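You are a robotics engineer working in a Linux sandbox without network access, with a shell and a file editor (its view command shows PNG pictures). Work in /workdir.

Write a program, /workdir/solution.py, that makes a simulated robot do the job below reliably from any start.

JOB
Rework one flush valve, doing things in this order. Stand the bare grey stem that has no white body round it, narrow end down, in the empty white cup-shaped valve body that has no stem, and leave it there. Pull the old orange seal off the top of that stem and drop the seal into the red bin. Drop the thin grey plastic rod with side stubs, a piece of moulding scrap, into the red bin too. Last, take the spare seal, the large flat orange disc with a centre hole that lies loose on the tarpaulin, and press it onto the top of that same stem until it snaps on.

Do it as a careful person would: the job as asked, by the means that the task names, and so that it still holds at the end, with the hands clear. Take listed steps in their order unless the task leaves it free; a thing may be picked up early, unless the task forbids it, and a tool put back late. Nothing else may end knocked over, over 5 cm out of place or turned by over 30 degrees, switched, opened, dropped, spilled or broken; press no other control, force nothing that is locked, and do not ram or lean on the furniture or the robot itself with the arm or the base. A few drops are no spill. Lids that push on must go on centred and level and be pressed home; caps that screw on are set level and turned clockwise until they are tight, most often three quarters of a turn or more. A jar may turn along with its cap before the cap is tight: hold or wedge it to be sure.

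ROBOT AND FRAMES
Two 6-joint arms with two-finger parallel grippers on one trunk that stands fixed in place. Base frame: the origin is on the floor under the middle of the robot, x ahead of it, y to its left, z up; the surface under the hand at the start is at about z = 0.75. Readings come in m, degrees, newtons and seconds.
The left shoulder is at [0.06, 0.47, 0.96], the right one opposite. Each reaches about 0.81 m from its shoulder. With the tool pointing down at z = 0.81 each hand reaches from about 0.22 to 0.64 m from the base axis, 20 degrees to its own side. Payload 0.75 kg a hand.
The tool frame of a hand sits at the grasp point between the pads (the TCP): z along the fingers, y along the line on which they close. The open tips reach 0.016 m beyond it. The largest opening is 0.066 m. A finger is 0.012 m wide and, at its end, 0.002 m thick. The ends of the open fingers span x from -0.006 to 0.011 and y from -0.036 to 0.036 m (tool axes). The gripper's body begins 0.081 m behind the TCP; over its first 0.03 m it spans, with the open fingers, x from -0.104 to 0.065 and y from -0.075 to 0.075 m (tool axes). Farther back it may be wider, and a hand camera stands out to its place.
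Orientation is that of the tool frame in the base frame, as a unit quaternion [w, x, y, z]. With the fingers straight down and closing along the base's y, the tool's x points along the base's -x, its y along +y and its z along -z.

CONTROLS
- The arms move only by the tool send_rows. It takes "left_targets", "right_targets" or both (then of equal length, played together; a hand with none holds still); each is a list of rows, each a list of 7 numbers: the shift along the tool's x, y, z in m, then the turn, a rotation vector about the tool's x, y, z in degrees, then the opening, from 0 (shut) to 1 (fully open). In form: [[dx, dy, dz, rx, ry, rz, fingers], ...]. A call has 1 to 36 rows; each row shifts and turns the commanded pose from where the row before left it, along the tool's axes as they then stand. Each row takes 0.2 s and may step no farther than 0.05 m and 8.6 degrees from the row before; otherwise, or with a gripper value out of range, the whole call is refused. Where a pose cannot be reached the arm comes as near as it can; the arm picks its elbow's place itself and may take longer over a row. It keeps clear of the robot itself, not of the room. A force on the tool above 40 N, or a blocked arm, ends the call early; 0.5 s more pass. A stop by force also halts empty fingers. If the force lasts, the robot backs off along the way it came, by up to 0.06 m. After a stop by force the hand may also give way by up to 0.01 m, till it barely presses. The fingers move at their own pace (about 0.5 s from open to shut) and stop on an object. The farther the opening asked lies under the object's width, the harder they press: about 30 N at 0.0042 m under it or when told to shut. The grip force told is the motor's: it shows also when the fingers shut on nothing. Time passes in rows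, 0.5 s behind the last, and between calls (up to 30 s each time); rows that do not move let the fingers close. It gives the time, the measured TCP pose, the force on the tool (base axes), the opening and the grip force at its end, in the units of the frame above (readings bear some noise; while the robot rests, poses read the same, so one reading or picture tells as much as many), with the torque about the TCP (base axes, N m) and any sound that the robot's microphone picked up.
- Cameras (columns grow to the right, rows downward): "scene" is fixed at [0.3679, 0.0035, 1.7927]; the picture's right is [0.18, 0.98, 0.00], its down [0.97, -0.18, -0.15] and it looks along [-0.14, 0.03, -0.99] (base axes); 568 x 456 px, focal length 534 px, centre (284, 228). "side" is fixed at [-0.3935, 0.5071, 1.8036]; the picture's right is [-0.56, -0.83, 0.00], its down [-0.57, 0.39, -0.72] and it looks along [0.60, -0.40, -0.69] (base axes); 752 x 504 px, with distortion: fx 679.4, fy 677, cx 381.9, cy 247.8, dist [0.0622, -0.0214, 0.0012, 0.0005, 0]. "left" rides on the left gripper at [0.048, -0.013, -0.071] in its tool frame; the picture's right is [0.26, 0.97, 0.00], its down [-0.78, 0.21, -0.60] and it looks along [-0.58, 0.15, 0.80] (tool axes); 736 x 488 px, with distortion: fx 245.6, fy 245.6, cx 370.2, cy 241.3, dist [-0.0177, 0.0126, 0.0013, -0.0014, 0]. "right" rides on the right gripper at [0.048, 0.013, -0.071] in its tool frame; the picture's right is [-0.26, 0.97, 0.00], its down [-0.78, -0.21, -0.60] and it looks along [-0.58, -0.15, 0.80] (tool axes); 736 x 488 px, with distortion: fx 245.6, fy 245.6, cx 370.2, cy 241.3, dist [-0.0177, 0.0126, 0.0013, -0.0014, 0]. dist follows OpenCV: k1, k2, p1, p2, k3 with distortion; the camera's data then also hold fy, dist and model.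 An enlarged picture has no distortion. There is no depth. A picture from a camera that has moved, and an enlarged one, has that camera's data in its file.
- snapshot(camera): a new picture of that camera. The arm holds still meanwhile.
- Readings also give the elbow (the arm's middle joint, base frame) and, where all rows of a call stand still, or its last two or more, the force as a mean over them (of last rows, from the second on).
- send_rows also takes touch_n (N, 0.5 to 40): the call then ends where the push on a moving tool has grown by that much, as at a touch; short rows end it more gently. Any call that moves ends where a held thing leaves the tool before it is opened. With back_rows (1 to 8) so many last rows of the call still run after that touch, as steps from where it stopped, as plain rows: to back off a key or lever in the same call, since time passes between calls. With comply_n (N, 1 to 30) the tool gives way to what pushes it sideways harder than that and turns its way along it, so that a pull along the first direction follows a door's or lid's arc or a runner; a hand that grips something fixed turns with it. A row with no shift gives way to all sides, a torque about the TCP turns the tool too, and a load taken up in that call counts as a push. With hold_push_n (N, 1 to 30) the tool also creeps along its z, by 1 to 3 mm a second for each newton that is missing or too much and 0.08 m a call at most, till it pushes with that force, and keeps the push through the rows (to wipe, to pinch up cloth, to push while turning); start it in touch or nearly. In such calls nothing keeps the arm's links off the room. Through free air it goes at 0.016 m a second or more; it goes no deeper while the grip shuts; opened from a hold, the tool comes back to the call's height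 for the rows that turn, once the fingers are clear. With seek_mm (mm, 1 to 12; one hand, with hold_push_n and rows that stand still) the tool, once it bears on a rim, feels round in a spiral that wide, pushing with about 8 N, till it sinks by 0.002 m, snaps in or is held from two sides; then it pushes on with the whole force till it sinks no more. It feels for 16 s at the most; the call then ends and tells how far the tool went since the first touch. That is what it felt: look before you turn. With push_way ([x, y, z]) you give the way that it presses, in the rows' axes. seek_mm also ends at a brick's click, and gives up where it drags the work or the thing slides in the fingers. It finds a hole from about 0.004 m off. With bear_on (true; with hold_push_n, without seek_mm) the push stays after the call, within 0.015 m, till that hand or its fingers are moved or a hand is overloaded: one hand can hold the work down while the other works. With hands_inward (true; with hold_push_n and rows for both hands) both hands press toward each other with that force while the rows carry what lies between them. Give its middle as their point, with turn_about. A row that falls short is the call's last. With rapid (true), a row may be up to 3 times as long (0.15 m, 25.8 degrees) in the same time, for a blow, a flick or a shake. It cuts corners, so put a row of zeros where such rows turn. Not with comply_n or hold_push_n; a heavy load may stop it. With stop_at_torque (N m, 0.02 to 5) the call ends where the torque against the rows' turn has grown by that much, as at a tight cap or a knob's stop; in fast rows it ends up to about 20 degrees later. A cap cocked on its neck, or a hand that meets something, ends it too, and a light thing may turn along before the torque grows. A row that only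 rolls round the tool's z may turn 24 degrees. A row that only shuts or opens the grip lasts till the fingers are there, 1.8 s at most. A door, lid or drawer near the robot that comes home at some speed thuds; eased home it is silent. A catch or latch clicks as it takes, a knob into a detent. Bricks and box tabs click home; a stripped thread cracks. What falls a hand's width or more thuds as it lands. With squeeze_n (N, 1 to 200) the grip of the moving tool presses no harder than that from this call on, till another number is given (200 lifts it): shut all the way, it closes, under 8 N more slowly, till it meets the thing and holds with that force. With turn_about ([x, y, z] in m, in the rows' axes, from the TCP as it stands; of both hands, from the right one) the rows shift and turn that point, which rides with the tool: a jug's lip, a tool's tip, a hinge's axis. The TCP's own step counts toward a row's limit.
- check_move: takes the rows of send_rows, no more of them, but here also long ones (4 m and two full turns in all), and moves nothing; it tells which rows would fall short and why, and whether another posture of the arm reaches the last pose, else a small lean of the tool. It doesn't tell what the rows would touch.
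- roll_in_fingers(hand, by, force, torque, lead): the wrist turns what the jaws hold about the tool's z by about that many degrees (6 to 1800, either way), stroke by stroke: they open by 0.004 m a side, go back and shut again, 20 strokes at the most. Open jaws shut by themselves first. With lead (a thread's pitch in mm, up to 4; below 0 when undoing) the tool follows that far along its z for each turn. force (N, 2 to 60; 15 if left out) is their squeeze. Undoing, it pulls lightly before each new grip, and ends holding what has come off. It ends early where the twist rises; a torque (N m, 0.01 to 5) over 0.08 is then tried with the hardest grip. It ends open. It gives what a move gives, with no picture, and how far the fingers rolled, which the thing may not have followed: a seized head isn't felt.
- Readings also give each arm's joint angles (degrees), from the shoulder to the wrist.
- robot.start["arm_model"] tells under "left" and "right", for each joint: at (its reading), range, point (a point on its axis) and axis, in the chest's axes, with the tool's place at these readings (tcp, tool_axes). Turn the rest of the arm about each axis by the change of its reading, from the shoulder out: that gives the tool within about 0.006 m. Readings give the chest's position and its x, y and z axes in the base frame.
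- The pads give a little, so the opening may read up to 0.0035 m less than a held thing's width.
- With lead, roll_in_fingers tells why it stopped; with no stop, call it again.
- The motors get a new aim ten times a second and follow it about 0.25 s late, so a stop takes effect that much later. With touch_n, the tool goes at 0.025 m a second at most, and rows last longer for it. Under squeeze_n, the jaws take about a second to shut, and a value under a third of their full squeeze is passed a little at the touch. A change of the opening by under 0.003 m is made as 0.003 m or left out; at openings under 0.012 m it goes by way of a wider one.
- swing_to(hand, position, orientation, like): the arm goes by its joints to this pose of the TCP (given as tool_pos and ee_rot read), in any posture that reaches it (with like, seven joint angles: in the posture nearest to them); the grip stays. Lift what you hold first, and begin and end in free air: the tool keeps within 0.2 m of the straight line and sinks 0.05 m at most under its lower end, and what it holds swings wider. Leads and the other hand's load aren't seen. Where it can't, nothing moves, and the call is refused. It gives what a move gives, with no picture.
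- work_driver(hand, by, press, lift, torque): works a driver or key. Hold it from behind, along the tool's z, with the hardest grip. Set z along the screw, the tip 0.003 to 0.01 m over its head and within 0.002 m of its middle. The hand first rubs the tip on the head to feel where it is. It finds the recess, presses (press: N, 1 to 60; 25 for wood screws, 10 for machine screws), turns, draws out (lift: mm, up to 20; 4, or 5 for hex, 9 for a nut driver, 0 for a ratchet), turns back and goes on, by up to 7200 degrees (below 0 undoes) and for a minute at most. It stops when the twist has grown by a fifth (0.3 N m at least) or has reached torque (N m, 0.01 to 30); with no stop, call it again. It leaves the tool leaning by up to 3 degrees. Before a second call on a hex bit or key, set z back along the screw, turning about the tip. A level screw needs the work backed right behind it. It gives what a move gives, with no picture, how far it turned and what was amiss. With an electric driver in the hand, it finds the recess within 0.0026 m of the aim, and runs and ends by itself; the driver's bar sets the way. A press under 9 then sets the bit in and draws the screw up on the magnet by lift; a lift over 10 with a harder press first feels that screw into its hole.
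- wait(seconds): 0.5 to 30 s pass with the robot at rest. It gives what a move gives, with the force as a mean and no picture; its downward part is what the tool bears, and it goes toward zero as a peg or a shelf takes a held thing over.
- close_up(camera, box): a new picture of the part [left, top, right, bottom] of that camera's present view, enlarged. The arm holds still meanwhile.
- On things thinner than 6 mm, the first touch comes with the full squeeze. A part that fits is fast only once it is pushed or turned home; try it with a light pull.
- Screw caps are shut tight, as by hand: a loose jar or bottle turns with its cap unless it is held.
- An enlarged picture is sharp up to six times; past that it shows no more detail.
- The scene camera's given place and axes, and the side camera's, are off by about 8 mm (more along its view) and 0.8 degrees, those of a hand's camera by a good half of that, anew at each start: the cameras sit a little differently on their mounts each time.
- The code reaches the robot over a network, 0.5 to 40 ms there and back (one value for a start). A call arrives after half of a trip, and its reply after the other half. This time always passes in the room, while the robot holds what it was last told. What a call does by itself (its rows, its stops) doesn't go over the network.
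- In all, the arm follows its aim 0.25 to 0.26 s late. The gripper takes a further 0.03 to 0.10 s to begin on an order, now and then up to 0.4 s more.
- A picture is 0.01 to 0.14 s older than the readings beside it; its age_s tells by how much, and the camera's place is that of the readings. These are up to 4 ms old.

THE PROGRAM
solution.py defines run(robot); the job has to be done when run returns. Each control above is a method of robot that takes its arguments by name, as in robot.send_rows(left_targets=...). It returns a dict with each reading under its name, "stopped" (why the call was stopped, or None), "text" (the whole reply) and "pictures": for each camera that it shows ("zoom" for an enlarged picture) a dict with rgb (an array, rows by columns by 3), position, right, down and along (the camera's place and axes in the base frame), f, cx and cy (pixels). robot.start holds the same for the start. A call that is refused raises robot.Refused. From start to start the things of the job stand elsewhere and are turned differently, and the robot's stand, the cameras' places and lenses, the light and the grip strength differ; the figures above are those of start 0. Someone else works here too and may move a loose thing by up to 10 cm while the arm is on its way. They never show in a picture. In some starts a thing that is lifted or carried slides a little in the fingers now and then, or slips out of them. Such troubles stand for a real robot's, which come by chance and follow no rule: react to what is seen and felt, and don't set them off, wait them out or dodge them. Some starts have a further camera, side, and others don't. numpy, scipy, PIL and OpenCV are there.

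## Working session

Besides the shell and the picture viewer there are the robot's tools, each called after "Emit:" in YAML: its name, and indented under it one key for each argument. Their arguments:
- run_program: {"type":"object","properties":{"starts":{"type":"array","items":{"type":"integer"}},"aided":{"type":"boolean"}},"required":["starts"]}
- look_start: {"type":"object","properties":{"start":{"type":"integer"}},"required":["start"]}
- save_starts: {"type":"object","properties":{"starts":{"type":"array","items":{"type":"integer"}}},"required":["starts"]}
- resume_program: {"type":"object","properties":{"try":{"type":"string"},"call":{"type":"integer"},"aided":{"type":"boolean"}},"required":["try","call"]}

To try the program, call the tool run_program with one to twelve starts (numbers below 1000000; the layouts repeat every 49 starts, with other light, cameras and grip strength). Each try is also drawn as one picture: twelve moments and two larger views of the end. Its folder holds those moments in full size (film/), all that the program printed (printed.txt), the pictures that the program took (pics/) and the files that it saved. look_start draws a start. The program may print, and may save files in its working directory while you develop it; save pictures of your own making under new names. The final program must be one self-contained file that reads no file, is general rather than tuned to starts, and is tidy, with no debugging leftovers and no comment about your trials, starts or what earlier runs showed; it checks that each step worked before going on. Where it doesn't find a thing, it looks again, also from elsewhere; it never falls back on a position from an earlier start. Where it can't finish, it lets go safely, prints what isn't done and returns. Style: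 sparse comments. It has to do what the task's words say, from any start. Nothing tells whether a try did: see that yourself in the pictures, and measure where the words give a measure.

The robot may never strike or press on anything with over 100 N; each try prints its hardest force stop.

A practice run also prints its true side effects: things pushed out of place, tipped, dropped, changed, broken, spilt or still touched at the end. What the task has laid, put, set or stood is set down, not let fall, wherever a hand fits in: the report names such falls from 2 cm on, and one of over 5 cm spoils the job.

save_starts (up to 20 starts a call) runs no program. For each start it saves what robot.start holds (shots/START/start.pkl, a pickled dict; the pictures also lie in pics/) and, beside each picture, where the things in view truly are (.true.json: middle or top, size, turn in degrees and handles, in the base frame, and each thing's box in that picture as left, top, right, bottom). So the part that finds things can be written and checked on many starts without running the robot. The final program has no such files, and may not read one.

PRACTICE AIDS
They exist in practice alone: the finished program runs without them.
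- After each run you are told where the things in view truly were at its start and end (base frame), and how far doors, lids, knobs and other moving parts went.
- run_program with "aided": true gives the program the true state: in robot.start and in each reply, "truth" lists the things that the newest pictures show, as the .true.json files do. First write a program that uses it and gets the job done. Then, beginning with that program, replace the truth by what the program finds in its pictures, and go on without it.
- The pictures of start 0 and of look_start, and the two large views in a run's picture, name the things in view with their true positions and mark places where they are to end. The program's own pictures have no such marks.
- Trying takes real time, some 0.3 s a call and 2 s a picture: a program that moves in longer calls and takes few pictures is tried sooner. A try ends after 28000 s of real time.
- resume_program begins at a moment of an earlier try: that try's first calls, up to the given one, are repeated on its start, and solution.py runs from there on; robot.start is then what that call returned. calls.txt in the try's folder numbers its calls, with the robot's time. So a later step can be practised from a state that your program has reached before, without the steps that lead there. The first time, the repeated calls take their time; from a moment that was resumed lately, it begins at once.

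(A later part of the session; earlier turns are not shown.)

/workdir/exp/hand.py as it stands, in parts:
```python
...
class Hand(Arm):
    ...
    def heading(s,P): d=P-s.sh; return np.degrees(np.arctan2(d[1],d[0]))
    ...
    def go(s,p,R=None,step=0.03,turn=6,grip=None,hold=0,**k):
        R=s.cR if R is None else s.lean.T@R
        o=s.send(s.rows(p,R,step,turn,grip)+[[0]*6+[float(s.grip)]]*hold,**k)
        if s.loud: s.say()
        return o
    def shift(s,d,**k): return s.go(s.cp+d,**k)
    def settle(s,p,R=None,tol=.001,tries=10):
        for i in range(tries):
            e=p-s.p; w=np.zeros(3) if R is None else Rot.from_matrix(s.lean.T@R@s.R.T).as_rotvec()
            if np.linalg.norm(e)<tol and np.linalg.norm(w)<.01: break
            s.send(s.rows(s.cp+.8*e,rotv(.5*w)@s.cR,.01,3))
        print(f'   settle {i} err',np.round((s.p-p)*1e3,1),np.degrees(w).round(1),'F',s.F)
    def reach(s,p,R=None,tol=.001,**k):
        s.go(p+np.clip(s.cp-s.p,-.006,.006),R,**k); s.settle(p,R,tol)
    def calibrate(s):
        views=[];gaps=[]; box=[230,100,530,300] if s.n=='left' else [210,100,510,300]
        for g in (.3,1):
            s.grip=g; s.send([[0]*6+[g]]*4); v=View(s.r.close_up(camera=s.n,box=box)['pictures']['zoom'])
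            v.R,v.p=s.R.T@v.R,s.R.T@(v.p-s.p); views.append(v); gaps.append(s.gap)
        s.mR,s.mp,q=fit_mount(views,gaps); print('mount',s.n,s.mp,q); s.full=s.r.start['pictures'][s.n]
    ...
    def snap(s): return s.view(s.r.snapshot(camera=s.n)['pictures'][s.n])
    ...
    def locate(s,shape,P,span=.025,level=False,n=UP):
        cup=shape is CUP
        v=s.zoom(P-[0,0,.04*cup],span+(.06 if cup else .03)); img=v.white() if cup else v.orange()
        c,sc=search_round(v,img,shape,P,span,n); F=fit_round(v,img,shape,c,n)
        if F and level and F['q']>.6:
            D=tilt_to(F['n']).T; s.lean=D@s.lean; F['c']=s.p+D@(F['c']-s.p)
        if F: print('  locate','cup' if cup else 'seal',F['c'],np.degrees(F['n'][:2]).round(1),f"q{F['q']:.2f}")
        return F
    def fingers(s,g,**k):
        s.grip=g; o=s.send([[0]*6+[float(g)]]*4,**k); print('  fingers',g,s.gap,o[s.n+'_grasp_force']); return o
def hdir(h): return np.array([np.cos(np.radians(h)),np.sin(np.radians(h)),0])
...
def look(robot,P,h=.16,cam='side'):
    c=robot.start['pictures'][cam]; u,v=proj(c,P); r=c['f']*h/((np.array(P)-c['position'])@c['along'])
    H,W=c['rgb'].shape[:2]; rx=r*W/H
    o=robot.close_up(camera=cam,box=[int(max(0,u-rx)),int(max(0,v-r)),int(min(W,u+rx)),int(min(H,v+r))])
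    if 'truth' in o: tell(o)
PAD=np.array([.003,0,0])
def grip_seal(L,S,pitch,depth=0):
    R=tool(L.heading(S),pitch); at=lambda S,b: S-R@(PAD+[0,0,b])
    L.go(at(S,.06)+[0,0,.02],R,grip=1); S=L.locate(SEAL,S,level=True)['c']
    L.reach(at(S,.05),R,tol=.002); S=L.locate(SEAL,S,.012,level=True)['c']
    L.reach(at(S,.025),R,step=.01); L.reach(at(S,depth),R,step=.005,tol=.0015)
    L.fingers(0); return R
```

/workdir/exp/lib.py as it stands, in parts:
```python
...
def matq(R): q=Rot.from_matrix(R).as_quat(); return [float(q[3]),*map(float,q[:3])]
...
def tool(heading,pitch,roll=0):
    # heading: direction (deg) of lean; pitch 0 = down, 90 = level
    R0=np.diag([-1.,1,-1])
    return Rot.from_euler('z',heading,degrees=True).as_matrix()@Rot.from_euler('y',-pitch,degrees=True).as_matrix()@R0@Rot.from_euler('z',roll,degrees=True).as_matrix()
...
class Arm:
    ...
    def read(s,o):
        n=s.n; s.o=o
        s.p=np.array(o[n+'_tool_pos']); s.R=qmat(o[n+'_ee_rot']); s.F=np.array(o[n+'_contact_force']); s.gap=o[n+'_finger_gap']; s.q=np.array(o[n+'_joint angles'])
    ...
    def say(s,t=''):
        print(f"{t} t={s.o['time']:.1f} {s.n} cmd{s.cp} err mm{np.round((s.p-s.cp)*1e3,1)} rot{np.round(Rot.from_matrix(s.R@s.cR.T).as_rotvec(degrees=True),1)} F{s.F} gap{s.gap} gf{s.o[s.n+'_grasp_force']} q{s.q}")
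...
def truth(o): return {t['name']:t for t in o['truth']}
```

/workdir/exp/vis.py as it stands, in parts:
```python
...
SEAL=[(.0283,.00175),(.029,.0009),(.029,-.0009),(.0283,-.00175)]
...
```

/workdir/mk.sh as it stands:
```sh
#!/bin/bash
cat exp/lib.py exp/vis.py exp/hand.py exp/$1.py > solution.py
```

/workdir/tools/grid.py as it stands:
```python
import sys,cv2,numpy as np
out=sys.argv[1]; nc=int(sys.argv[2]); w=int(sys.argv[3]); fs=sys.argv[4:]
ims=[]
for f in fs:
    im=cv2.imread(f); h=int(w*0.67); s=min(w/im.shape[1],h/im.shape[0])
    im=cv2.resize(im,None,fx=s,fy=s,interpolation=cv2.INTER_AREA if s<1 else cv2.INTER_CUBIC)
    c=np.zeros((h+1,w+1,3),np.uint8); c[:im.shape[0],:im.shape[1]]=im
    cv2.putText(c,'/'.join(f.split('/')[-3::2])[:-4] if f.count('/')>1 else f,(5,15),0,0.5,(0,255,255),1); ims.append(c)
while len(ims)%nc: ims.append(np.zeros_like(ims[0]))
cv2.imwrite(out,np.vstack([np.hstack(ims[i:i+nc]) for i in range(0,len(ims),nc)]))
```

Emit:
run_program:
  starts: [3]
  aided: true

```text
start 3: the program ran to its end; ended at 57 s after 75 calls; force stops 0; side effects: none; picture: runs/010_start3/film.png
truly, at the start (base frame, m): pull-out valve stem middle [0.43, 0.08, 0.869], turned -90.0 degrees; take-apart flush valve middle [0.35, 0.22, 0.809], turned -90.0 degrees; orange seal middle [0.43, 0.08, 0.985], turned -90.0 degrees; reject bin middle [0.32, -0.17, 0.812], turned 0.0 degrees; plastic sprue middle [0.252, 0.022, 0.753], turned -112.0 degrees; rubber washer middle [0.527, -0.113, 0.79], turned 25.0 degrees; rubber washer middle [0.507, -0.136, 0.778], turned 122.0 degrees; rubber washer middle [0.514, -0.142, 0.778], turned 87.0 degrees; rubber washer middle [0.538, -0.105, 0.789], turned 144.0 degrees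; rubber washer middle [0.521, -0.152, 0.779], turned 82.0 degrees; rubber washer middle [0.527, -0.161, 0.779], turned -179.0 degrees; rubber washer middle [0.536, -0.173, 0.778], turned -121.0 degrees; rubber washer middle [0.589, -0.134, 0.806], turned -51.0 degrees; rubber washer middle [0.548, -0.183, 0.776], turned -64.0 degrees; rubber washer middle [0.562, -0.139, 0.774], turned -118.0 degrees; rubber washer middle [0.562, -0.101, 0.753], turned -99.0 degrees
truly, at the end (base frame, m): pull-out valve stem middle [0.343, 0.217, 0.869], turned -85.0 degrees; take-apart flush valve middle [0.343, 0.216, 0.809], turned -94.0 degrees; orange seal middle [0.343, 0.217, 0.985], turned -85.0 degrees; reject bin middle [0.32, -0.17, 0.812], turned 0.0 degrees; plastic sprue middle [0.252, 0.022, 0.753], turned -112.0 degrees; spare seal middle [0.5, 0.2, 0.752], turned -90.0 degrees; valve base middle [0.547, -0.347, 0.784], turned 131.0 degrees; rubber washer middle [0.507, -0.136, 0.778], turned 122.0 degrees; rubber washer middle [0.521, -0.152, 0.779], turned 82.0 degrees; rubber washer middle [0.527, -0.161, 0.779], turned -179.0 degrees; rubber washer middle [0.514, -0.142, 0.778], turned 87.0 degrees; rubber washer middle [0.536, -0.173, 0.778], turned -121.0 degrees; rubber washer middle [0.548, -0.183, 0.776], turned -64.0 degrees; rubber washer middle [0.527, -0.113, 0.79], turned 25.0 degrees; rubber washer middle [0.538, -0.105, 0.789], turned 144.0 degrees
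   settle 3 err [ 0.3 -0.1  0.5] [ 0.1  0.2 -0. ] F [-1.4  0.   6.8]
   settle 9 err [ 2.1 -2.6  1.2] [ 0.1 -0.   0.3] F [ 2.5 -2.1  5.2]
  truth [('valv', [0.346, 0.214, 0.878], 2), ('flus', [0.345, 0.215, 0.809], 0), ('oran', [0.343, 0.217, 0.994], 2), ('spar', [0.5, 0.2, 0.752], 0)]
 t=48.1 left cmd[0.3442 0.2153 0.9936] err mm[-0.1 -1.4  3.3] rot[-0.3 -0.1 -0.2] F[ 6.1 -4.5  9.6] gap0.0549 gf32.8 q[ 41.2  -5.7   0.  110.8   1.8  56.5  -0.1]
    dz [ 2.6114 -2.8027 13.2058]
 t=48.9 left cmd[0.3442 0.2153 0.9916] err mm[ 0.6 -1.7  4.9] rot[-0.4 -0.3 -0.2] F[ 7.3 -6.2 12.5] gap0.0549 gf33.0 q[ 41.2  -5.7   0.  110.9   1.8  56.1  -0.1]
    dz [ 3.3114 -3.1027 12.8058]
 t=49.6 left cmd[0.3442 0.2153 0.9896] err mm[ 1.3 -2.   6.9] rot[-0.9 -0.7 -0.1] F[ 8.6 -8.3 15.8] gap0.0549 gf32.8 q[ 41.2  -5.8   0.  111.1   1.8  55.5  -0.1]
    dz [ 4.0114 -3.4027 12.8058]
 t=50.3 left cmd[0.3442 0.2153 0.9876] err mm[ 1.6 -2.3  8.8] rot[-1.  -0.9 -0.1] F[ 8.6 -7.6 17.1] gap0.0549 gf32.6 q[ 41.2  -5.8   0.  111.2   1.8  55.2  -0.1]
    dz [ 4.3114 -3.7027 12.7058]
 t=51.1 left cmd[0.3442 0.2153 0.9856] err mm[ 2.6 -3.1 10.5] rot[-1.2 -1.2 -0.1] F[ 7.1 -7.7 19.6] gap0.0546 gf32.5 q[ 41.2  -5.8   0.  111.4   1.8  54.7  -0.1]
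    dz [ 5.3114 -4.5027 12.4058]
 t=51.8 left cmd[0.3442 0.2153 0.9836] err mm[-0.3 -0.4  6.2] rot[-0.6 -0.6 -0.1] F[ 1.7 -2.1  7.3] gap0.0546 gf33.2 q[ 41.2  -5.7   0.  112.3   1.8  54.4  -0.1]
    dz [ 2.4114 -1.8027  6.1058]
 t=52.5 left cmd[0.3442 0.2153 0.9816] err mm[-0.  -0.6  6.3] rot[-0.6 -0.6 -0.1] F[ 1.3 -2.7  7.5] gap0.0546 gf32.8 q[ 41.2  -5.6   0.  112.6   1.8  54.1  -0.1]
    dz [ 2.7114 -2.0027  4.2058]
 t=53.3 left cmd[0.3442 0.2153 0.9796] err mm[ 0.5 -1.1  8.1] rot[-0.8 -0.7 -0. ] F[ 1.7 -2.2 11.6] gap0.0546 gf33.2 q[ 41.2  -5.6   0.  112.6   1.8  53.8  -0.1]
    dz [ 3.2114 -2.5027  4.0058]
  locate seal [0.3432 0.2157 0.987 ] [ 1.  -0.9] q0.84
  truth [('valv', [0.343, 0.217, 0.869], 0), ('flus', [0.343, 0.216, 0.809], 0), ('oran', [0.344, 0.217, 0.985], 0), ('spar', [0.5, 0.2, 0.752], 0)]
  fingers 1 0.0658 0.1
  locate seal [0.3413 0.2163 0.9872] [ 0.7 -0.9] q0.83
 t=56.8 left cmd[0.3323 0.2266 1.0373] err mm[ -0.2   0.7 -11.9] rot[ 0.8  1.2 -0.2] F[  0.1  -0.8 -10.8] gap0.0658 gf0.1 q[ 40.9  -9.1   0.  108.5   1.8  64.   -0.2]
  locate seal [0.3399 0.2157 0.9867] [ 0.7 -0.6] q0.96
  truth [('valv', [0.343, 0.217, 0.869], 0), ('flus', [0.343, 0.216, 0.809], 0), ('oran', [0.343, 0.217, 0.985], 0), ('spar', [0.5, 0.2, 0.752], 0)]
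```

```bash
cd /workdir; d=runs/010_start3; head -24 $d/printed.txt; python3 tools/grid.py v/g.png 4 480 $(ls $d/pics/*.png | grep -v 000_ | sed -n '4,15p')
```

```text
mount left [ 0.051  -0.0161 -0.0765] 0.6052631578947368
  locate seal [0.428  0.0788 0.987 ] [0.4 1.1] q0.93
   settle 7 err [0.4 0.2 1.5] [ 0.  -0.1 -0. ] F [ 20.1 -20.5   7.5]
  locate seal [0.4284 0.0797 0.9873] [0.1 0.7] q0.88
   settle 2 err [0.  0.3 0.5] [ 0.1  0.1 -0. ] F [ 2.5 -3.7  8. ]
   settle 0 err [0.2 0.5 0.6] [ 0.3  0.4 -0. ] F [ 2.6 -2.6  6.8]
  fingers 0 0.0549 32.9
  locate seal [0.4295 0.08   0.987 ] [-0.3 -0.7] q0.69
  truth [('valv', [0.43, 0.08, 0.869], 0), ('flus', [0.35, 0.22, 0.809], 0), ('oran', [0.43, 0.08, 0.985], 0), ('spar', [0.5, 0.2, 0.752], 0)]
  locate seal [0.3253 0.3093 1.1283] [ 0.7 -1.2] q0.88
  locate cup [0.3398 0.2184 0.8661] [-1.3  0.1] q0.64
  locate seal [0.3252 0.3094 1.1285] [ 2.1 -1.3] q0.86
in hand [ 0.0024  0.0002 -0.0001] [-0.2731 -0.0127 -0.9619]
   settle 9 err [ 0.3 -0.8 -0.7] [-0.6 -0.4 -0.1] F [ 7.6 -8.1  2. ]
  truth [('valv', [0.344, 0.217, 1.009], 1), ('flus', [0.35, 0.22, 0.809], 0), ('oran', [0.342, 0.218, 1.126], 1), ('spar', [0.5, 0.2, 0.752], 0)]
   settle 3 err [ 0.3 -0.1  0.5] [ 0.1  0.2 -0. ] F [-1.4  0.   6.8]
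   settle 9 err [ 2.1 -2.6  1.2] [ 0.1 -0.   0.3] F [ 2.5 -2.1  5.2]
  truth [('valv', [0.346, 0.214, 0.878], 2), ('flus', [0.345, 0.215, 0.809], 0), ('oran', [0.343, 0.217, 0.994], 2), ('spar', [0.5, 0.2, 0.752], 0)]
 t=48.1 left cmd[0.3442 0.2153 0.9936] err mm[-0.1 -1.4  3.3] rot[-0.3 -0.1 -0.2] F[ 6.1 -4.5  9.6] gap0.0549 gf32.8 q[ 41.2  -5.7   0.  110.8   1.8  56.5  -0.1]
    dz [ 2.6114 -2.8027 13.2058]
 t=48.9 left cmd[0.3442 0.2153 0.9916] err mm[ 0.6 -1.7  4.9] rot[-0.4 -0.3 -0.2] F[ 7.3 -6.2 12.5] gap0.0549 gf33.0 q[ 41.2  -5.7   0.  110.9   1.8  56.1  -0.1]
    dz [ 3.3114 -3.1027 12.8058]
 t=49.6 left cmd[0.3442 0.2153 0.9896] err mm[ 1.3 -2.   6.9] rot[-0.9 -0.7 -0.1] F[ 8.6 -8.3 15.8] gap0.0549 gf32.8 q[ 41.2  -5.8   0.  111.1   1.8  55.5  -0.1]
    dz [ 4.0114 -3.4027 12.8058]
```

View /workdir/v/g.png

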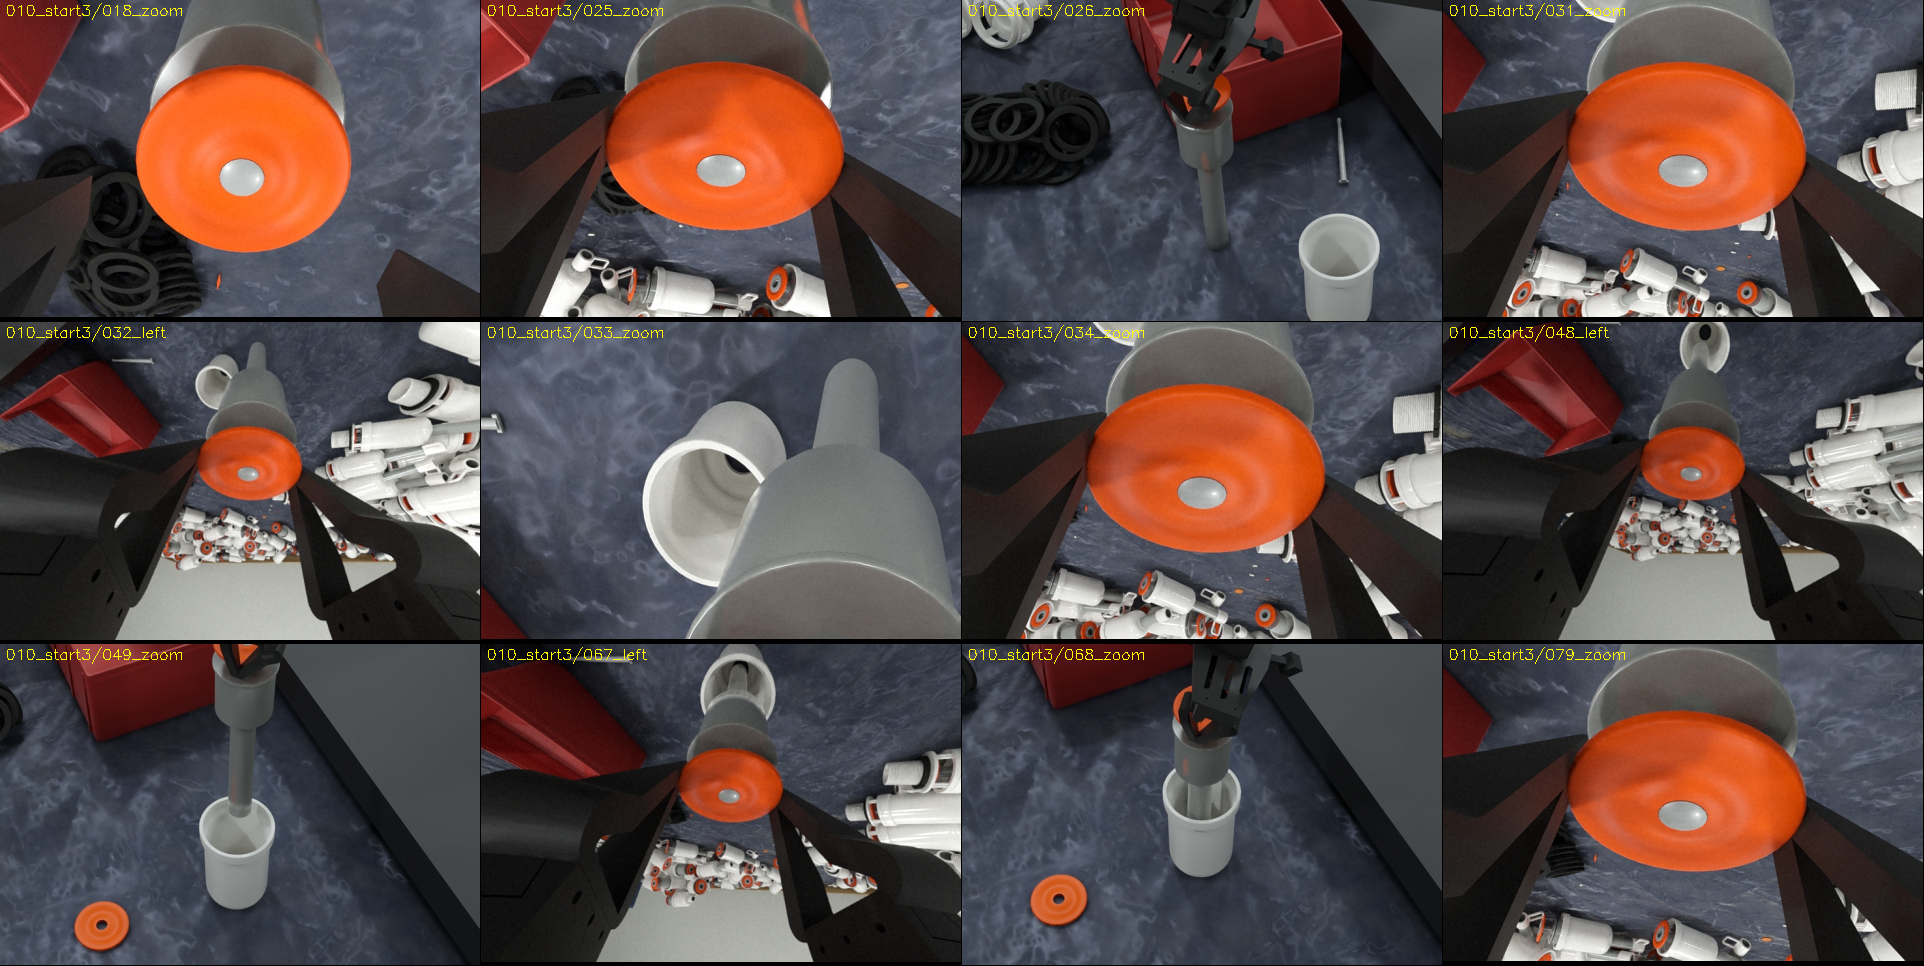

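```bash
cd /workdir; tail -4 runs/010_start3/calls.txt; cat >> exp/hand.py <<'E'
def fresh(robot):
    o=robot.wait(seconds=.5); o['pictures']={c:robot.snapshot(camera=c)['pictures'][c] for c in ('left','right','scene','side')}
    o['truth']=robot.snapshot(camera='side').get('truth'); robot.start=o
E
cat > exp/e7.py <<'E'
def run(robot):
    fresh(robot)
    T=truth(robot.start); L=Hand(robot,'left'); Rr=Hand(robot,'right')
    S=np.array(T['orange seal']['centre'])
    L.shift([0,0,.03]); L.calibrate(); Rr.calibrate()
    h=Rr.heading(S); d=hdir(h); Rr.loud=True
    Rr.go(S-.25*d+[0,0,.12],tool(h,35)); Rr.go(S-.12*d+[0,0,.075],tool(h,50))
    S=Rr.locate(SEAL,S,level=True)['c']; h=Rr.heading(S); d=hdir(h)
    R=tool(h,80); G=S-[0,0,.058]-R@PAD
    Rr.go(G-.08*d,R); Rr.loud=False; Rr.reach(G-.06*d,R,tol=.002); Rr.snap()
    Rr.reach(G-.03*d,R,step=.01,tol=.002); Rr.reach(G-.004*d,R,step=.005,tol=.002); Rr.snap(); L.snap()
    Rr.shift(-.003*d); Rr.fingers(0); Rr.say(); look(robot,S-[0,0,.05])
    R=grip_seal(L,S,10); look(robot,S-[0,0,.05]); L.say(); Rr.say()
    Rr.shift([0,0,-.008]); L.say(); Rr.say()
    for i in range(16):
        o=L.shift([0,0,.002]); Rr.read(o); print(f'L {L.p[2]:.4f} {L.F} gap{L.gap} R {Rr.p[2]:.4f} {Rr.F}')
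    look(robot,S-[0,0,.05]); L.snap()
E
./mk.sh e7
```

```text
72 55.0 s close_up
73 56.8 s send_rows
74 56.8 s close_up
75 56.9 s close_up
```

Emit:
resume_program:
  try: "010_start3"
  call: 73
  aided: true

```text
start 3: the program crashed; ended at 101 s after 50 calls; force stops 1, the hardest at 40 N; side effects: open valve was pushed out of place; picture: runs/011_start3/film.png
truly, at the start (base frame, m): pull-out valve stem middle [0.43, 0.08, 0.869], turned -90.0 degrees; take-apart flush valve middle [0.35, 0.22, 0.809], turned -90.0 degrees; orange seal middle [0.43, 0.08, 0.985], turned -90.0 degrees; reject bin middle [0.32, -0.17, 0.812], turned 0.0 degrees; plastic sprue middle [0.252, 0.022, 0.753], turned -112.0 degrees; rubber washer middle [0.527, -0.113, 0.79], turned 25.0 degrees; rubber washer middle [0.507, -0.136, 0.778], turned 122.0 degrees; rubber washer middle [0.514, -0.142, 0.778], turned 87.0 degrees; rubber washer middle [0.538, -0.105, 0.789], turned 144.0 degrees; rubber washer middle [0.521, -0.152, 0.779], turned 82.0 degrees; rubber washer middle [0.527, -0.161, 0.779], turned -179.0 degrees; rubber washer middle [0.536, -0.173, 0.778], turned -121.0 degrees; rubber washer middle [0.589, -0.134, 0.806], turned -51.0 degrees; rubber washer middle [0.548, -0.183, 0.776], turned -64.0 degrees; rubber washer middle [0.562, -0.139, 0.774], turned -118.0 degrees; rubber washer middle [0.562, -0.101, 0.753], turned -99.0 degrees
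truly, at the end (base frame, m): pull-out valve stem middle [0.406, 0.325, 0.78], turned -24.0 degrees; take-apart flush valve middle [0.395, 0.296, 0.785], turned -34.0 degrees; orange seal middle [0.456, 0.43, 0.779], turned -24.0 degrees; reject bin middle [0.32, -0.17, 0.812], turned 0.0 degrees; plastic sprue middle [0.252, 0.022, 0.753], turned -112.0 degrees; spare seal middle [0.5, 0.2, 0.752], turned -90.0 degrees; rubber washer middle [0.538, -0.105, 0.789], turned 144.0 degrees; rubber washer middle [0.527, -0.113, 0.79], turned 25.0 degrees; rubber washer middle [0.507, -0.136, 0.778], turned 122.0 degrees; torn rubber washer middle [0.622, 0.487, 0.786], turned 17.0 degrees; valve base middle [0.622, 0.484, 0.785], turned 17.0 degrees; finished flush valve middle [0.428, 0.627, 0.809], turned -170.0 degrees; valve stem middle [0.423, 0.621, 0.807], slid to 0.0015 (shut 0.0, open -0.032); rubber washer middle [0.514, -0.142, 0.778], turned 87.0 degrees; rubber washer middle [0.562, -0.101, 0.753], turned -99.0 degrees; rubber washer middle [0.521, -0.152, 0.779], turned 82.0 degrees
truly, parts that move: valve stem slides from 0 (shut) to -32 (open) mm: 1.5 at the start, 1.5 to 1.5 on the way, 1.5 at the end
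mount left [ 0.0512 -0.0143 -0.0766] 0.8486842105263158
mount right [ 0.0425  0.0156 -0.0612] 0.6710526315789473
 t=70.5 right cmd[ 0.2478 -0.0142  1.105 ] err mm[-1.8 -4.9 -0.9] rot[-0.7 -0.4  0.1] F[ -6.5 -16.3  -7.5] gap0.0661 gf0.0 q[67.8  3.   0.  84.7 -0.6 57.9  0.1]
 t=72.1 right cmd[0.2973 0.106  1.06  ] err mm[-3.8 -2.7 -3.6] rot[-1.1 -0.1  0. ] F[ -7.7 -18.7  -4.9] gap0.0661 gf0.0 q[68.  22.5  0.  72.7 -0.9 35.9  0.5]
  locate seal [0.3504 0.2077 0.9885] [ 4.3 -1.2] q0.93
 t=73.6 right cmd[0.3191 0.1347 0.9335] err mm[-13.4 -13.5  67.6] rot[-14.4   2.8   1. ] F[2.5 2.4 6.4] gap0.0661 gf0.1 q[ 67.3  25.7   0.   87.8  11.4   1.5 -10.1]
   settle 9 err [ -9.7 -44.3   6.1] [13.8 -3.1 -0.6] F [ 8.3 19.3 -6.1]
  TEXT ['stopped in row 11 (right hand): the force on the tool passed its limit at 40 N (the readings are from after the stop) (hand on the other arm); the commanded pose is now the measured one']
  TEXT ['heard: thud']
   settle 6 err [0.5 0.9 0.7] [-0.  0.  0.] F [3.8 6.  6. ]
   settle 4 err [-0.2  0.2 -2. ] [ 0.3  0.1 -0.2] F [ -8.9 -20.1   3.9]
  fingers 0 0.0 25.9
 t=100.1 right cmd[0.3488 0.2018 0.9036] err mm[ 0.8  1.5 25.2] rot[ 1.9 -0.8  0. ] F[3.2 5.4 2. ] gap0.0 gf25.9 q[ 66.4  50.8   0.   66.4  -4.2 -16.4   8.5]
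  truth [('valv', [0.406, 0.325, 0.78], 91), ('flus', [0.395, 0.296, 0.785], 86), ('oran', [0.456, 0.43, 0.779], 91), ('spar', [0.5, 0.2, 0.752], 0)]
Traceback (most recent call last):
  File "solution.py", line 217, in run
    R=grip_seal(L,S,10); look(robot,S-[0,0,.05]); L.say(); Rr.say()
  File "solution.py", line 198, in grip_seal
    L.go(at(S,.06)+[0,0,.02],R,grip=1); S=L.locate(SEAL,S,level=True)['c']
                                          ~~~~~~~~~~~~~~~~~~~~~~~~~~~^^^^^
TypeError: 'NoneType' object is not subscriptable
```

```bash
cd /workdir; python3 - <<'E'
s=open('exp/hand.py').read()
s=s.replace("""            if np.linalg.norm(e)<tol and np.linalg.norm(w)<.01: break
""","""            if np.linalg.norm(e)<tol and np.linalg.norm(w)<.01: break
            if np.linalg.norm(e)>.025 or np.linalg.norm(w)>.1 or np.linalg.norm(s.cp-p)>.025: s.say('FAR'); raise RuntimeError('far')
""")
s=s.replace("""    def shift(s""","""    def planar(s,p,R):
        w=p-.2*R[:,2]-s.sh; r=np.hypot(w[0],w[1]); D=np.linalg.norm(w)
        a=np.arctan2(r,w[2])-np.arccos(np.clip((D*D+.3058**2-.09)/(2*D*.3058),-1,1))
        b=np.arctan2(r-.3058*np.sin(a),w[2]-.3058*np.cos(a)); a,b=np.degrees([a,b])
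        h=np.degrees(np.arctan2(w[1],w[0]))*(-1 if s.n=='left' else 1)
        return [h,a-11.23,0,b-a+11.23,0,np.degrees(np.arccos(R[2,2]))-b,0]
    def swing(s,p,R):
        R=s.lean.T@R; like=[float(x) for x in s.planar(p,R)]
        o=s.r.swing_to(hand=s.n,position=[float(x) for x in p],orientation=matq(R),like=like); s.read(o); s.cp,s.cR=np.array(p),R
        print(np.round(like,1),[l for l in o['text'].split('\\n') if not l.startswith(('left','right','chest','time','stops so'))]); s.say('swing')
    def shift(s""")
open('exp/hand.py','w').write(s)
s=open('exp/e7.py').read()
s=s.replace("Rr.go(G-.08*d,R); Rr.loud=False;","Rr.go(S-.17*d+[0,0,.05],tool(h,50)); Rr.swing(G-.13*d+[0,0,.04],R); Rr.go(Rr.cp); Rr.go(G-.08*d,R); Rr.loud=False;")
s=s.replace("L.shift([0,0,.03]); L.cal","L.shift([0,0,.03]+.05*hdir(120)); L.cal")
open('exp/e7.py','w').write(s)
E
./mk.sh e7
```

```text
(no output)
```

Emit:
resume_program:
  try: "010_start3"
  call: 73
  aided: true

```text
start 3: the program crashed; ended at 92 s after 43 calls; force stops 0; side effects: open valve was pushed out of place; picture: runs/012_start3/film.png
truly, at the start (base frame, m): pull-out valve stem middle [0.43, 0.08, 0.869], turned -90.0 degrees; take-apart flush valve middle [0.35, 0.22, 0.809], turned -90.0 degrees; orange seal middle [0.43, 0.08, 0.985], turned -90.0 degrees; reject bin middle [0.32, -0.17, 0.812], turned 0.0 degrees; plastic sprue middle [0.252, 0.022, 0.753], turned -112.0 degrees; rubber washer middle [0.527, -0.113, 0.79], turned 25.0 degrees; rubber washer middle [0.507, -0.136, 0.778], turned 122.0 degrees; rubber washer middle [0.514, -0.142, 0.778], turned 87.0 degrees; rubber washer middle [0.538, -0.105, 0.789], turned 144.0 degrees; rubber washer middle [0.521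, -0.152, 0.779], turned 82.0 degrees; rubber washer middle [0.527, -0.161, 0.779], turned -179.0 degrees; rubber washer middle [0.536, -0.173, 0.778], turned -121.0 degrees; rubber washer middle [0.589, -0.134, 0.806], turned -51.0 degrees; rubber washer middle [0.548, -0.183, 0.776], turned -64.0 degrees; rubber washer middle [0.562, -0.139, 0.774], turned -118.0 degrees; rubber washer middle [0.562, -0.101, 0.753], turned -99.0 degrees
truly, at the end (base frame, m): pull-out valve stem middle [0.278, 0.335, 0.78], turned 9.0 degrees; take-apart flush valve middle [0.287, 0.306, 0.785], turned -170.0 degrees; orange seal middle [0.25, 0.448, 0.779], turned 9.0 degrees; reject bin middle [0.32, -0.17, 0.812], turned 0.0 degrees; plastic sprue middle [0.252, 0.022, 0.753], turned -112.0 degrees; spare seal middle [0.5, 0.2, 0.752], turned -90.0 degrees; rubber washer middle [0.538, -0.105, 0.789], turned 144.0 degrees; rubber washer middle [0.527, -0.113, 0.79], turned 25.0 degrees; rubber washer middle [0.507, -0.136, 0.778], turned 122.0 degrees; torn rubber washer middle [0.622, 0.487, 0.786], turned 17.0 degrees; valve base middle [0.622, 0.484, 0.785], turned 17.0 degrees; finished flush valve middle [0.428, 0.627, 0.809], turned -170.0 degrees; valve stem middle [0.423, 0.621, 0.807], slid to 0.0015 (shut 0.0, open -0.032); rubber washer middle [0.514, -0.142, 0.778], turned 87.0 degrees; rubber washer middle [0.562, -0.101, 0.753], turned -99.0 degrees; rubber washer middle [0.521, -0.152, 0.779], turned 82.0 degrees
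truly, parts that move: valve stem slides from 0 (shut) to -32 (open) mm: 1.5 at the start, 1.5 to 1.5 on the way, 1.5 at the end
mount left [ 0.0509 -0.0166 -0.0763] 0.8881578947368421
mount right [ 0.0425  0.0156 -0.0612] 0.6842105263157895
 t=70.2 right cmd[ 0.2478 -0.0142  1.105 ] err mm[-1.2 -5.8 -0.9] rot[-1.1 -0.4 -0.5] F[ -6.4 -15.6  -7.2] gap0.0661 gf0.1 q[67.9  3.   0.  84.6 -1.1 58.3  0.7]
 t=71.8 right cmd[0.2973 0.106  1.06  ] err mm[-4.6 -3.1 -3.1] rot[-1.3 -0.1  0.3] F[ -7.5 -19.5  -4.8] gap0.0661 gf0.1 q[68.  22.4  0.  72.7 -0.7 36.1  0.1]
  locate seal [0.3505 0.208  0.9888] [ 4.3 -1.1] q0.97
 t=72.8 right cmd[0.2836 0.0518 1.0388] err mm[ -0.7   3.5 -17.5] rot[-2.   0.1  0.3] F[ 7.8 19.4  1.8] gap0.0661 gf0.1 q[65.9 14.8  0.  90.4  6.8 27.6 -4.2]
[ 66.4  25.5   0.  104.8   0.  -29.7   0. ] []
swing t=74.6 right cmd[0.2995 0.089  0.9738] err mm[ 0.4  0.3 -2.9] rot[-0.6  0.5  0.2] F[2.1 4.5 7.2] gap0.0661 gf0.1 q[ 66.3  25.8   0.  104.5  -3.2 -29.    7.1]
 t=75.4 right cmd[0.2995 0.089  0.9738] err mm[ 0.7 -0.  -3.3] rot[-0.5  0.4  0. ] F[2.7 3.6 6.5] gap0.0661 gf0.1 q[ 66.3  25.8   0.  104.6  -2.9 -29.2   6.9]
 t=76.5 right cmd[0.3192 0.135  0.9338] err mm[-1.7 -4.9 -8.6] rot[-1.1  0.6  0. ] F[ -7.  -18.3   4.3] gap0.0661 gf0.1 q[ 66.4  37.6   0.   93.   -2.8 -28.8   6.7]
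   settle 4 err [ 0.2  0.  -1.9] [-0.1 -0.2  0.1] F [5.  9.4 2.5]
   settle 3 err [0.7 1.  0.2] [ 0.3 -0.4 -0. ] F [-2.  -4.1  4.3]
  TEXT ['heard: thud']
   settle 3 err [ 1.2  0.6 -1. ] [ 0.3 -0.2  0.3] F [2.6 4.  3.2]
  fingers 0 0.0 26.4
 t=90.3 right cmd[0.3487 0.2046 0.949 ] err mm[ -0.5  -0.9 -21.6] rot[-1.8  0.8  0. ] F[ 2.2  7.6 -0.1] gap0.0 gf26.4 q[ 66.5  50.8   0.   66.5  -4.5 -16.1   8.8]
  truth [('valv', [0.278, 0.335, 0.78], 91), ('flus', [0.287, 0.306, 0.785], 86), ('oran', [0.25, 0.448, 0.779], 91), ('spar', [0.5, 0.2, 0.752], 0)]
Traceback (most recent call last):
  File "solution.py", line 228, in run
    R=grip_seal(L,S,10); look(robot,S-[0,0,.05]); L.say(); Rr.say()
  File "solution.py", line 209, in grip_seal
    L.go(at(S,.06)+[0,0,.02],R,grip=1); S=L.locate(SEAL,S,level=True)['c']
                                          ~~~~~~~~~~~~~~~~~~~~~~~~~~~^^^^^
TypeError: 'NoneType' object is not subscriptable
```

```bash
cd /workdir; d=runs/012_start3; ls $d/pics | grep png | tr '\n' ' '; python3 tools/grid.py v/g.png 3 600 $(ls $d/pics/*.png | tail -6)
```

```text
087_left.png 088_right.png 089_scene.png 090_side.png 091_side.png 094_zoom.png 096_zoom.png 099_zoom.png 101_zoom.png 105_zoom.png 116_right.png 127_right.png 128_left.png 131_zoom.png 133_zoom.png 
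```

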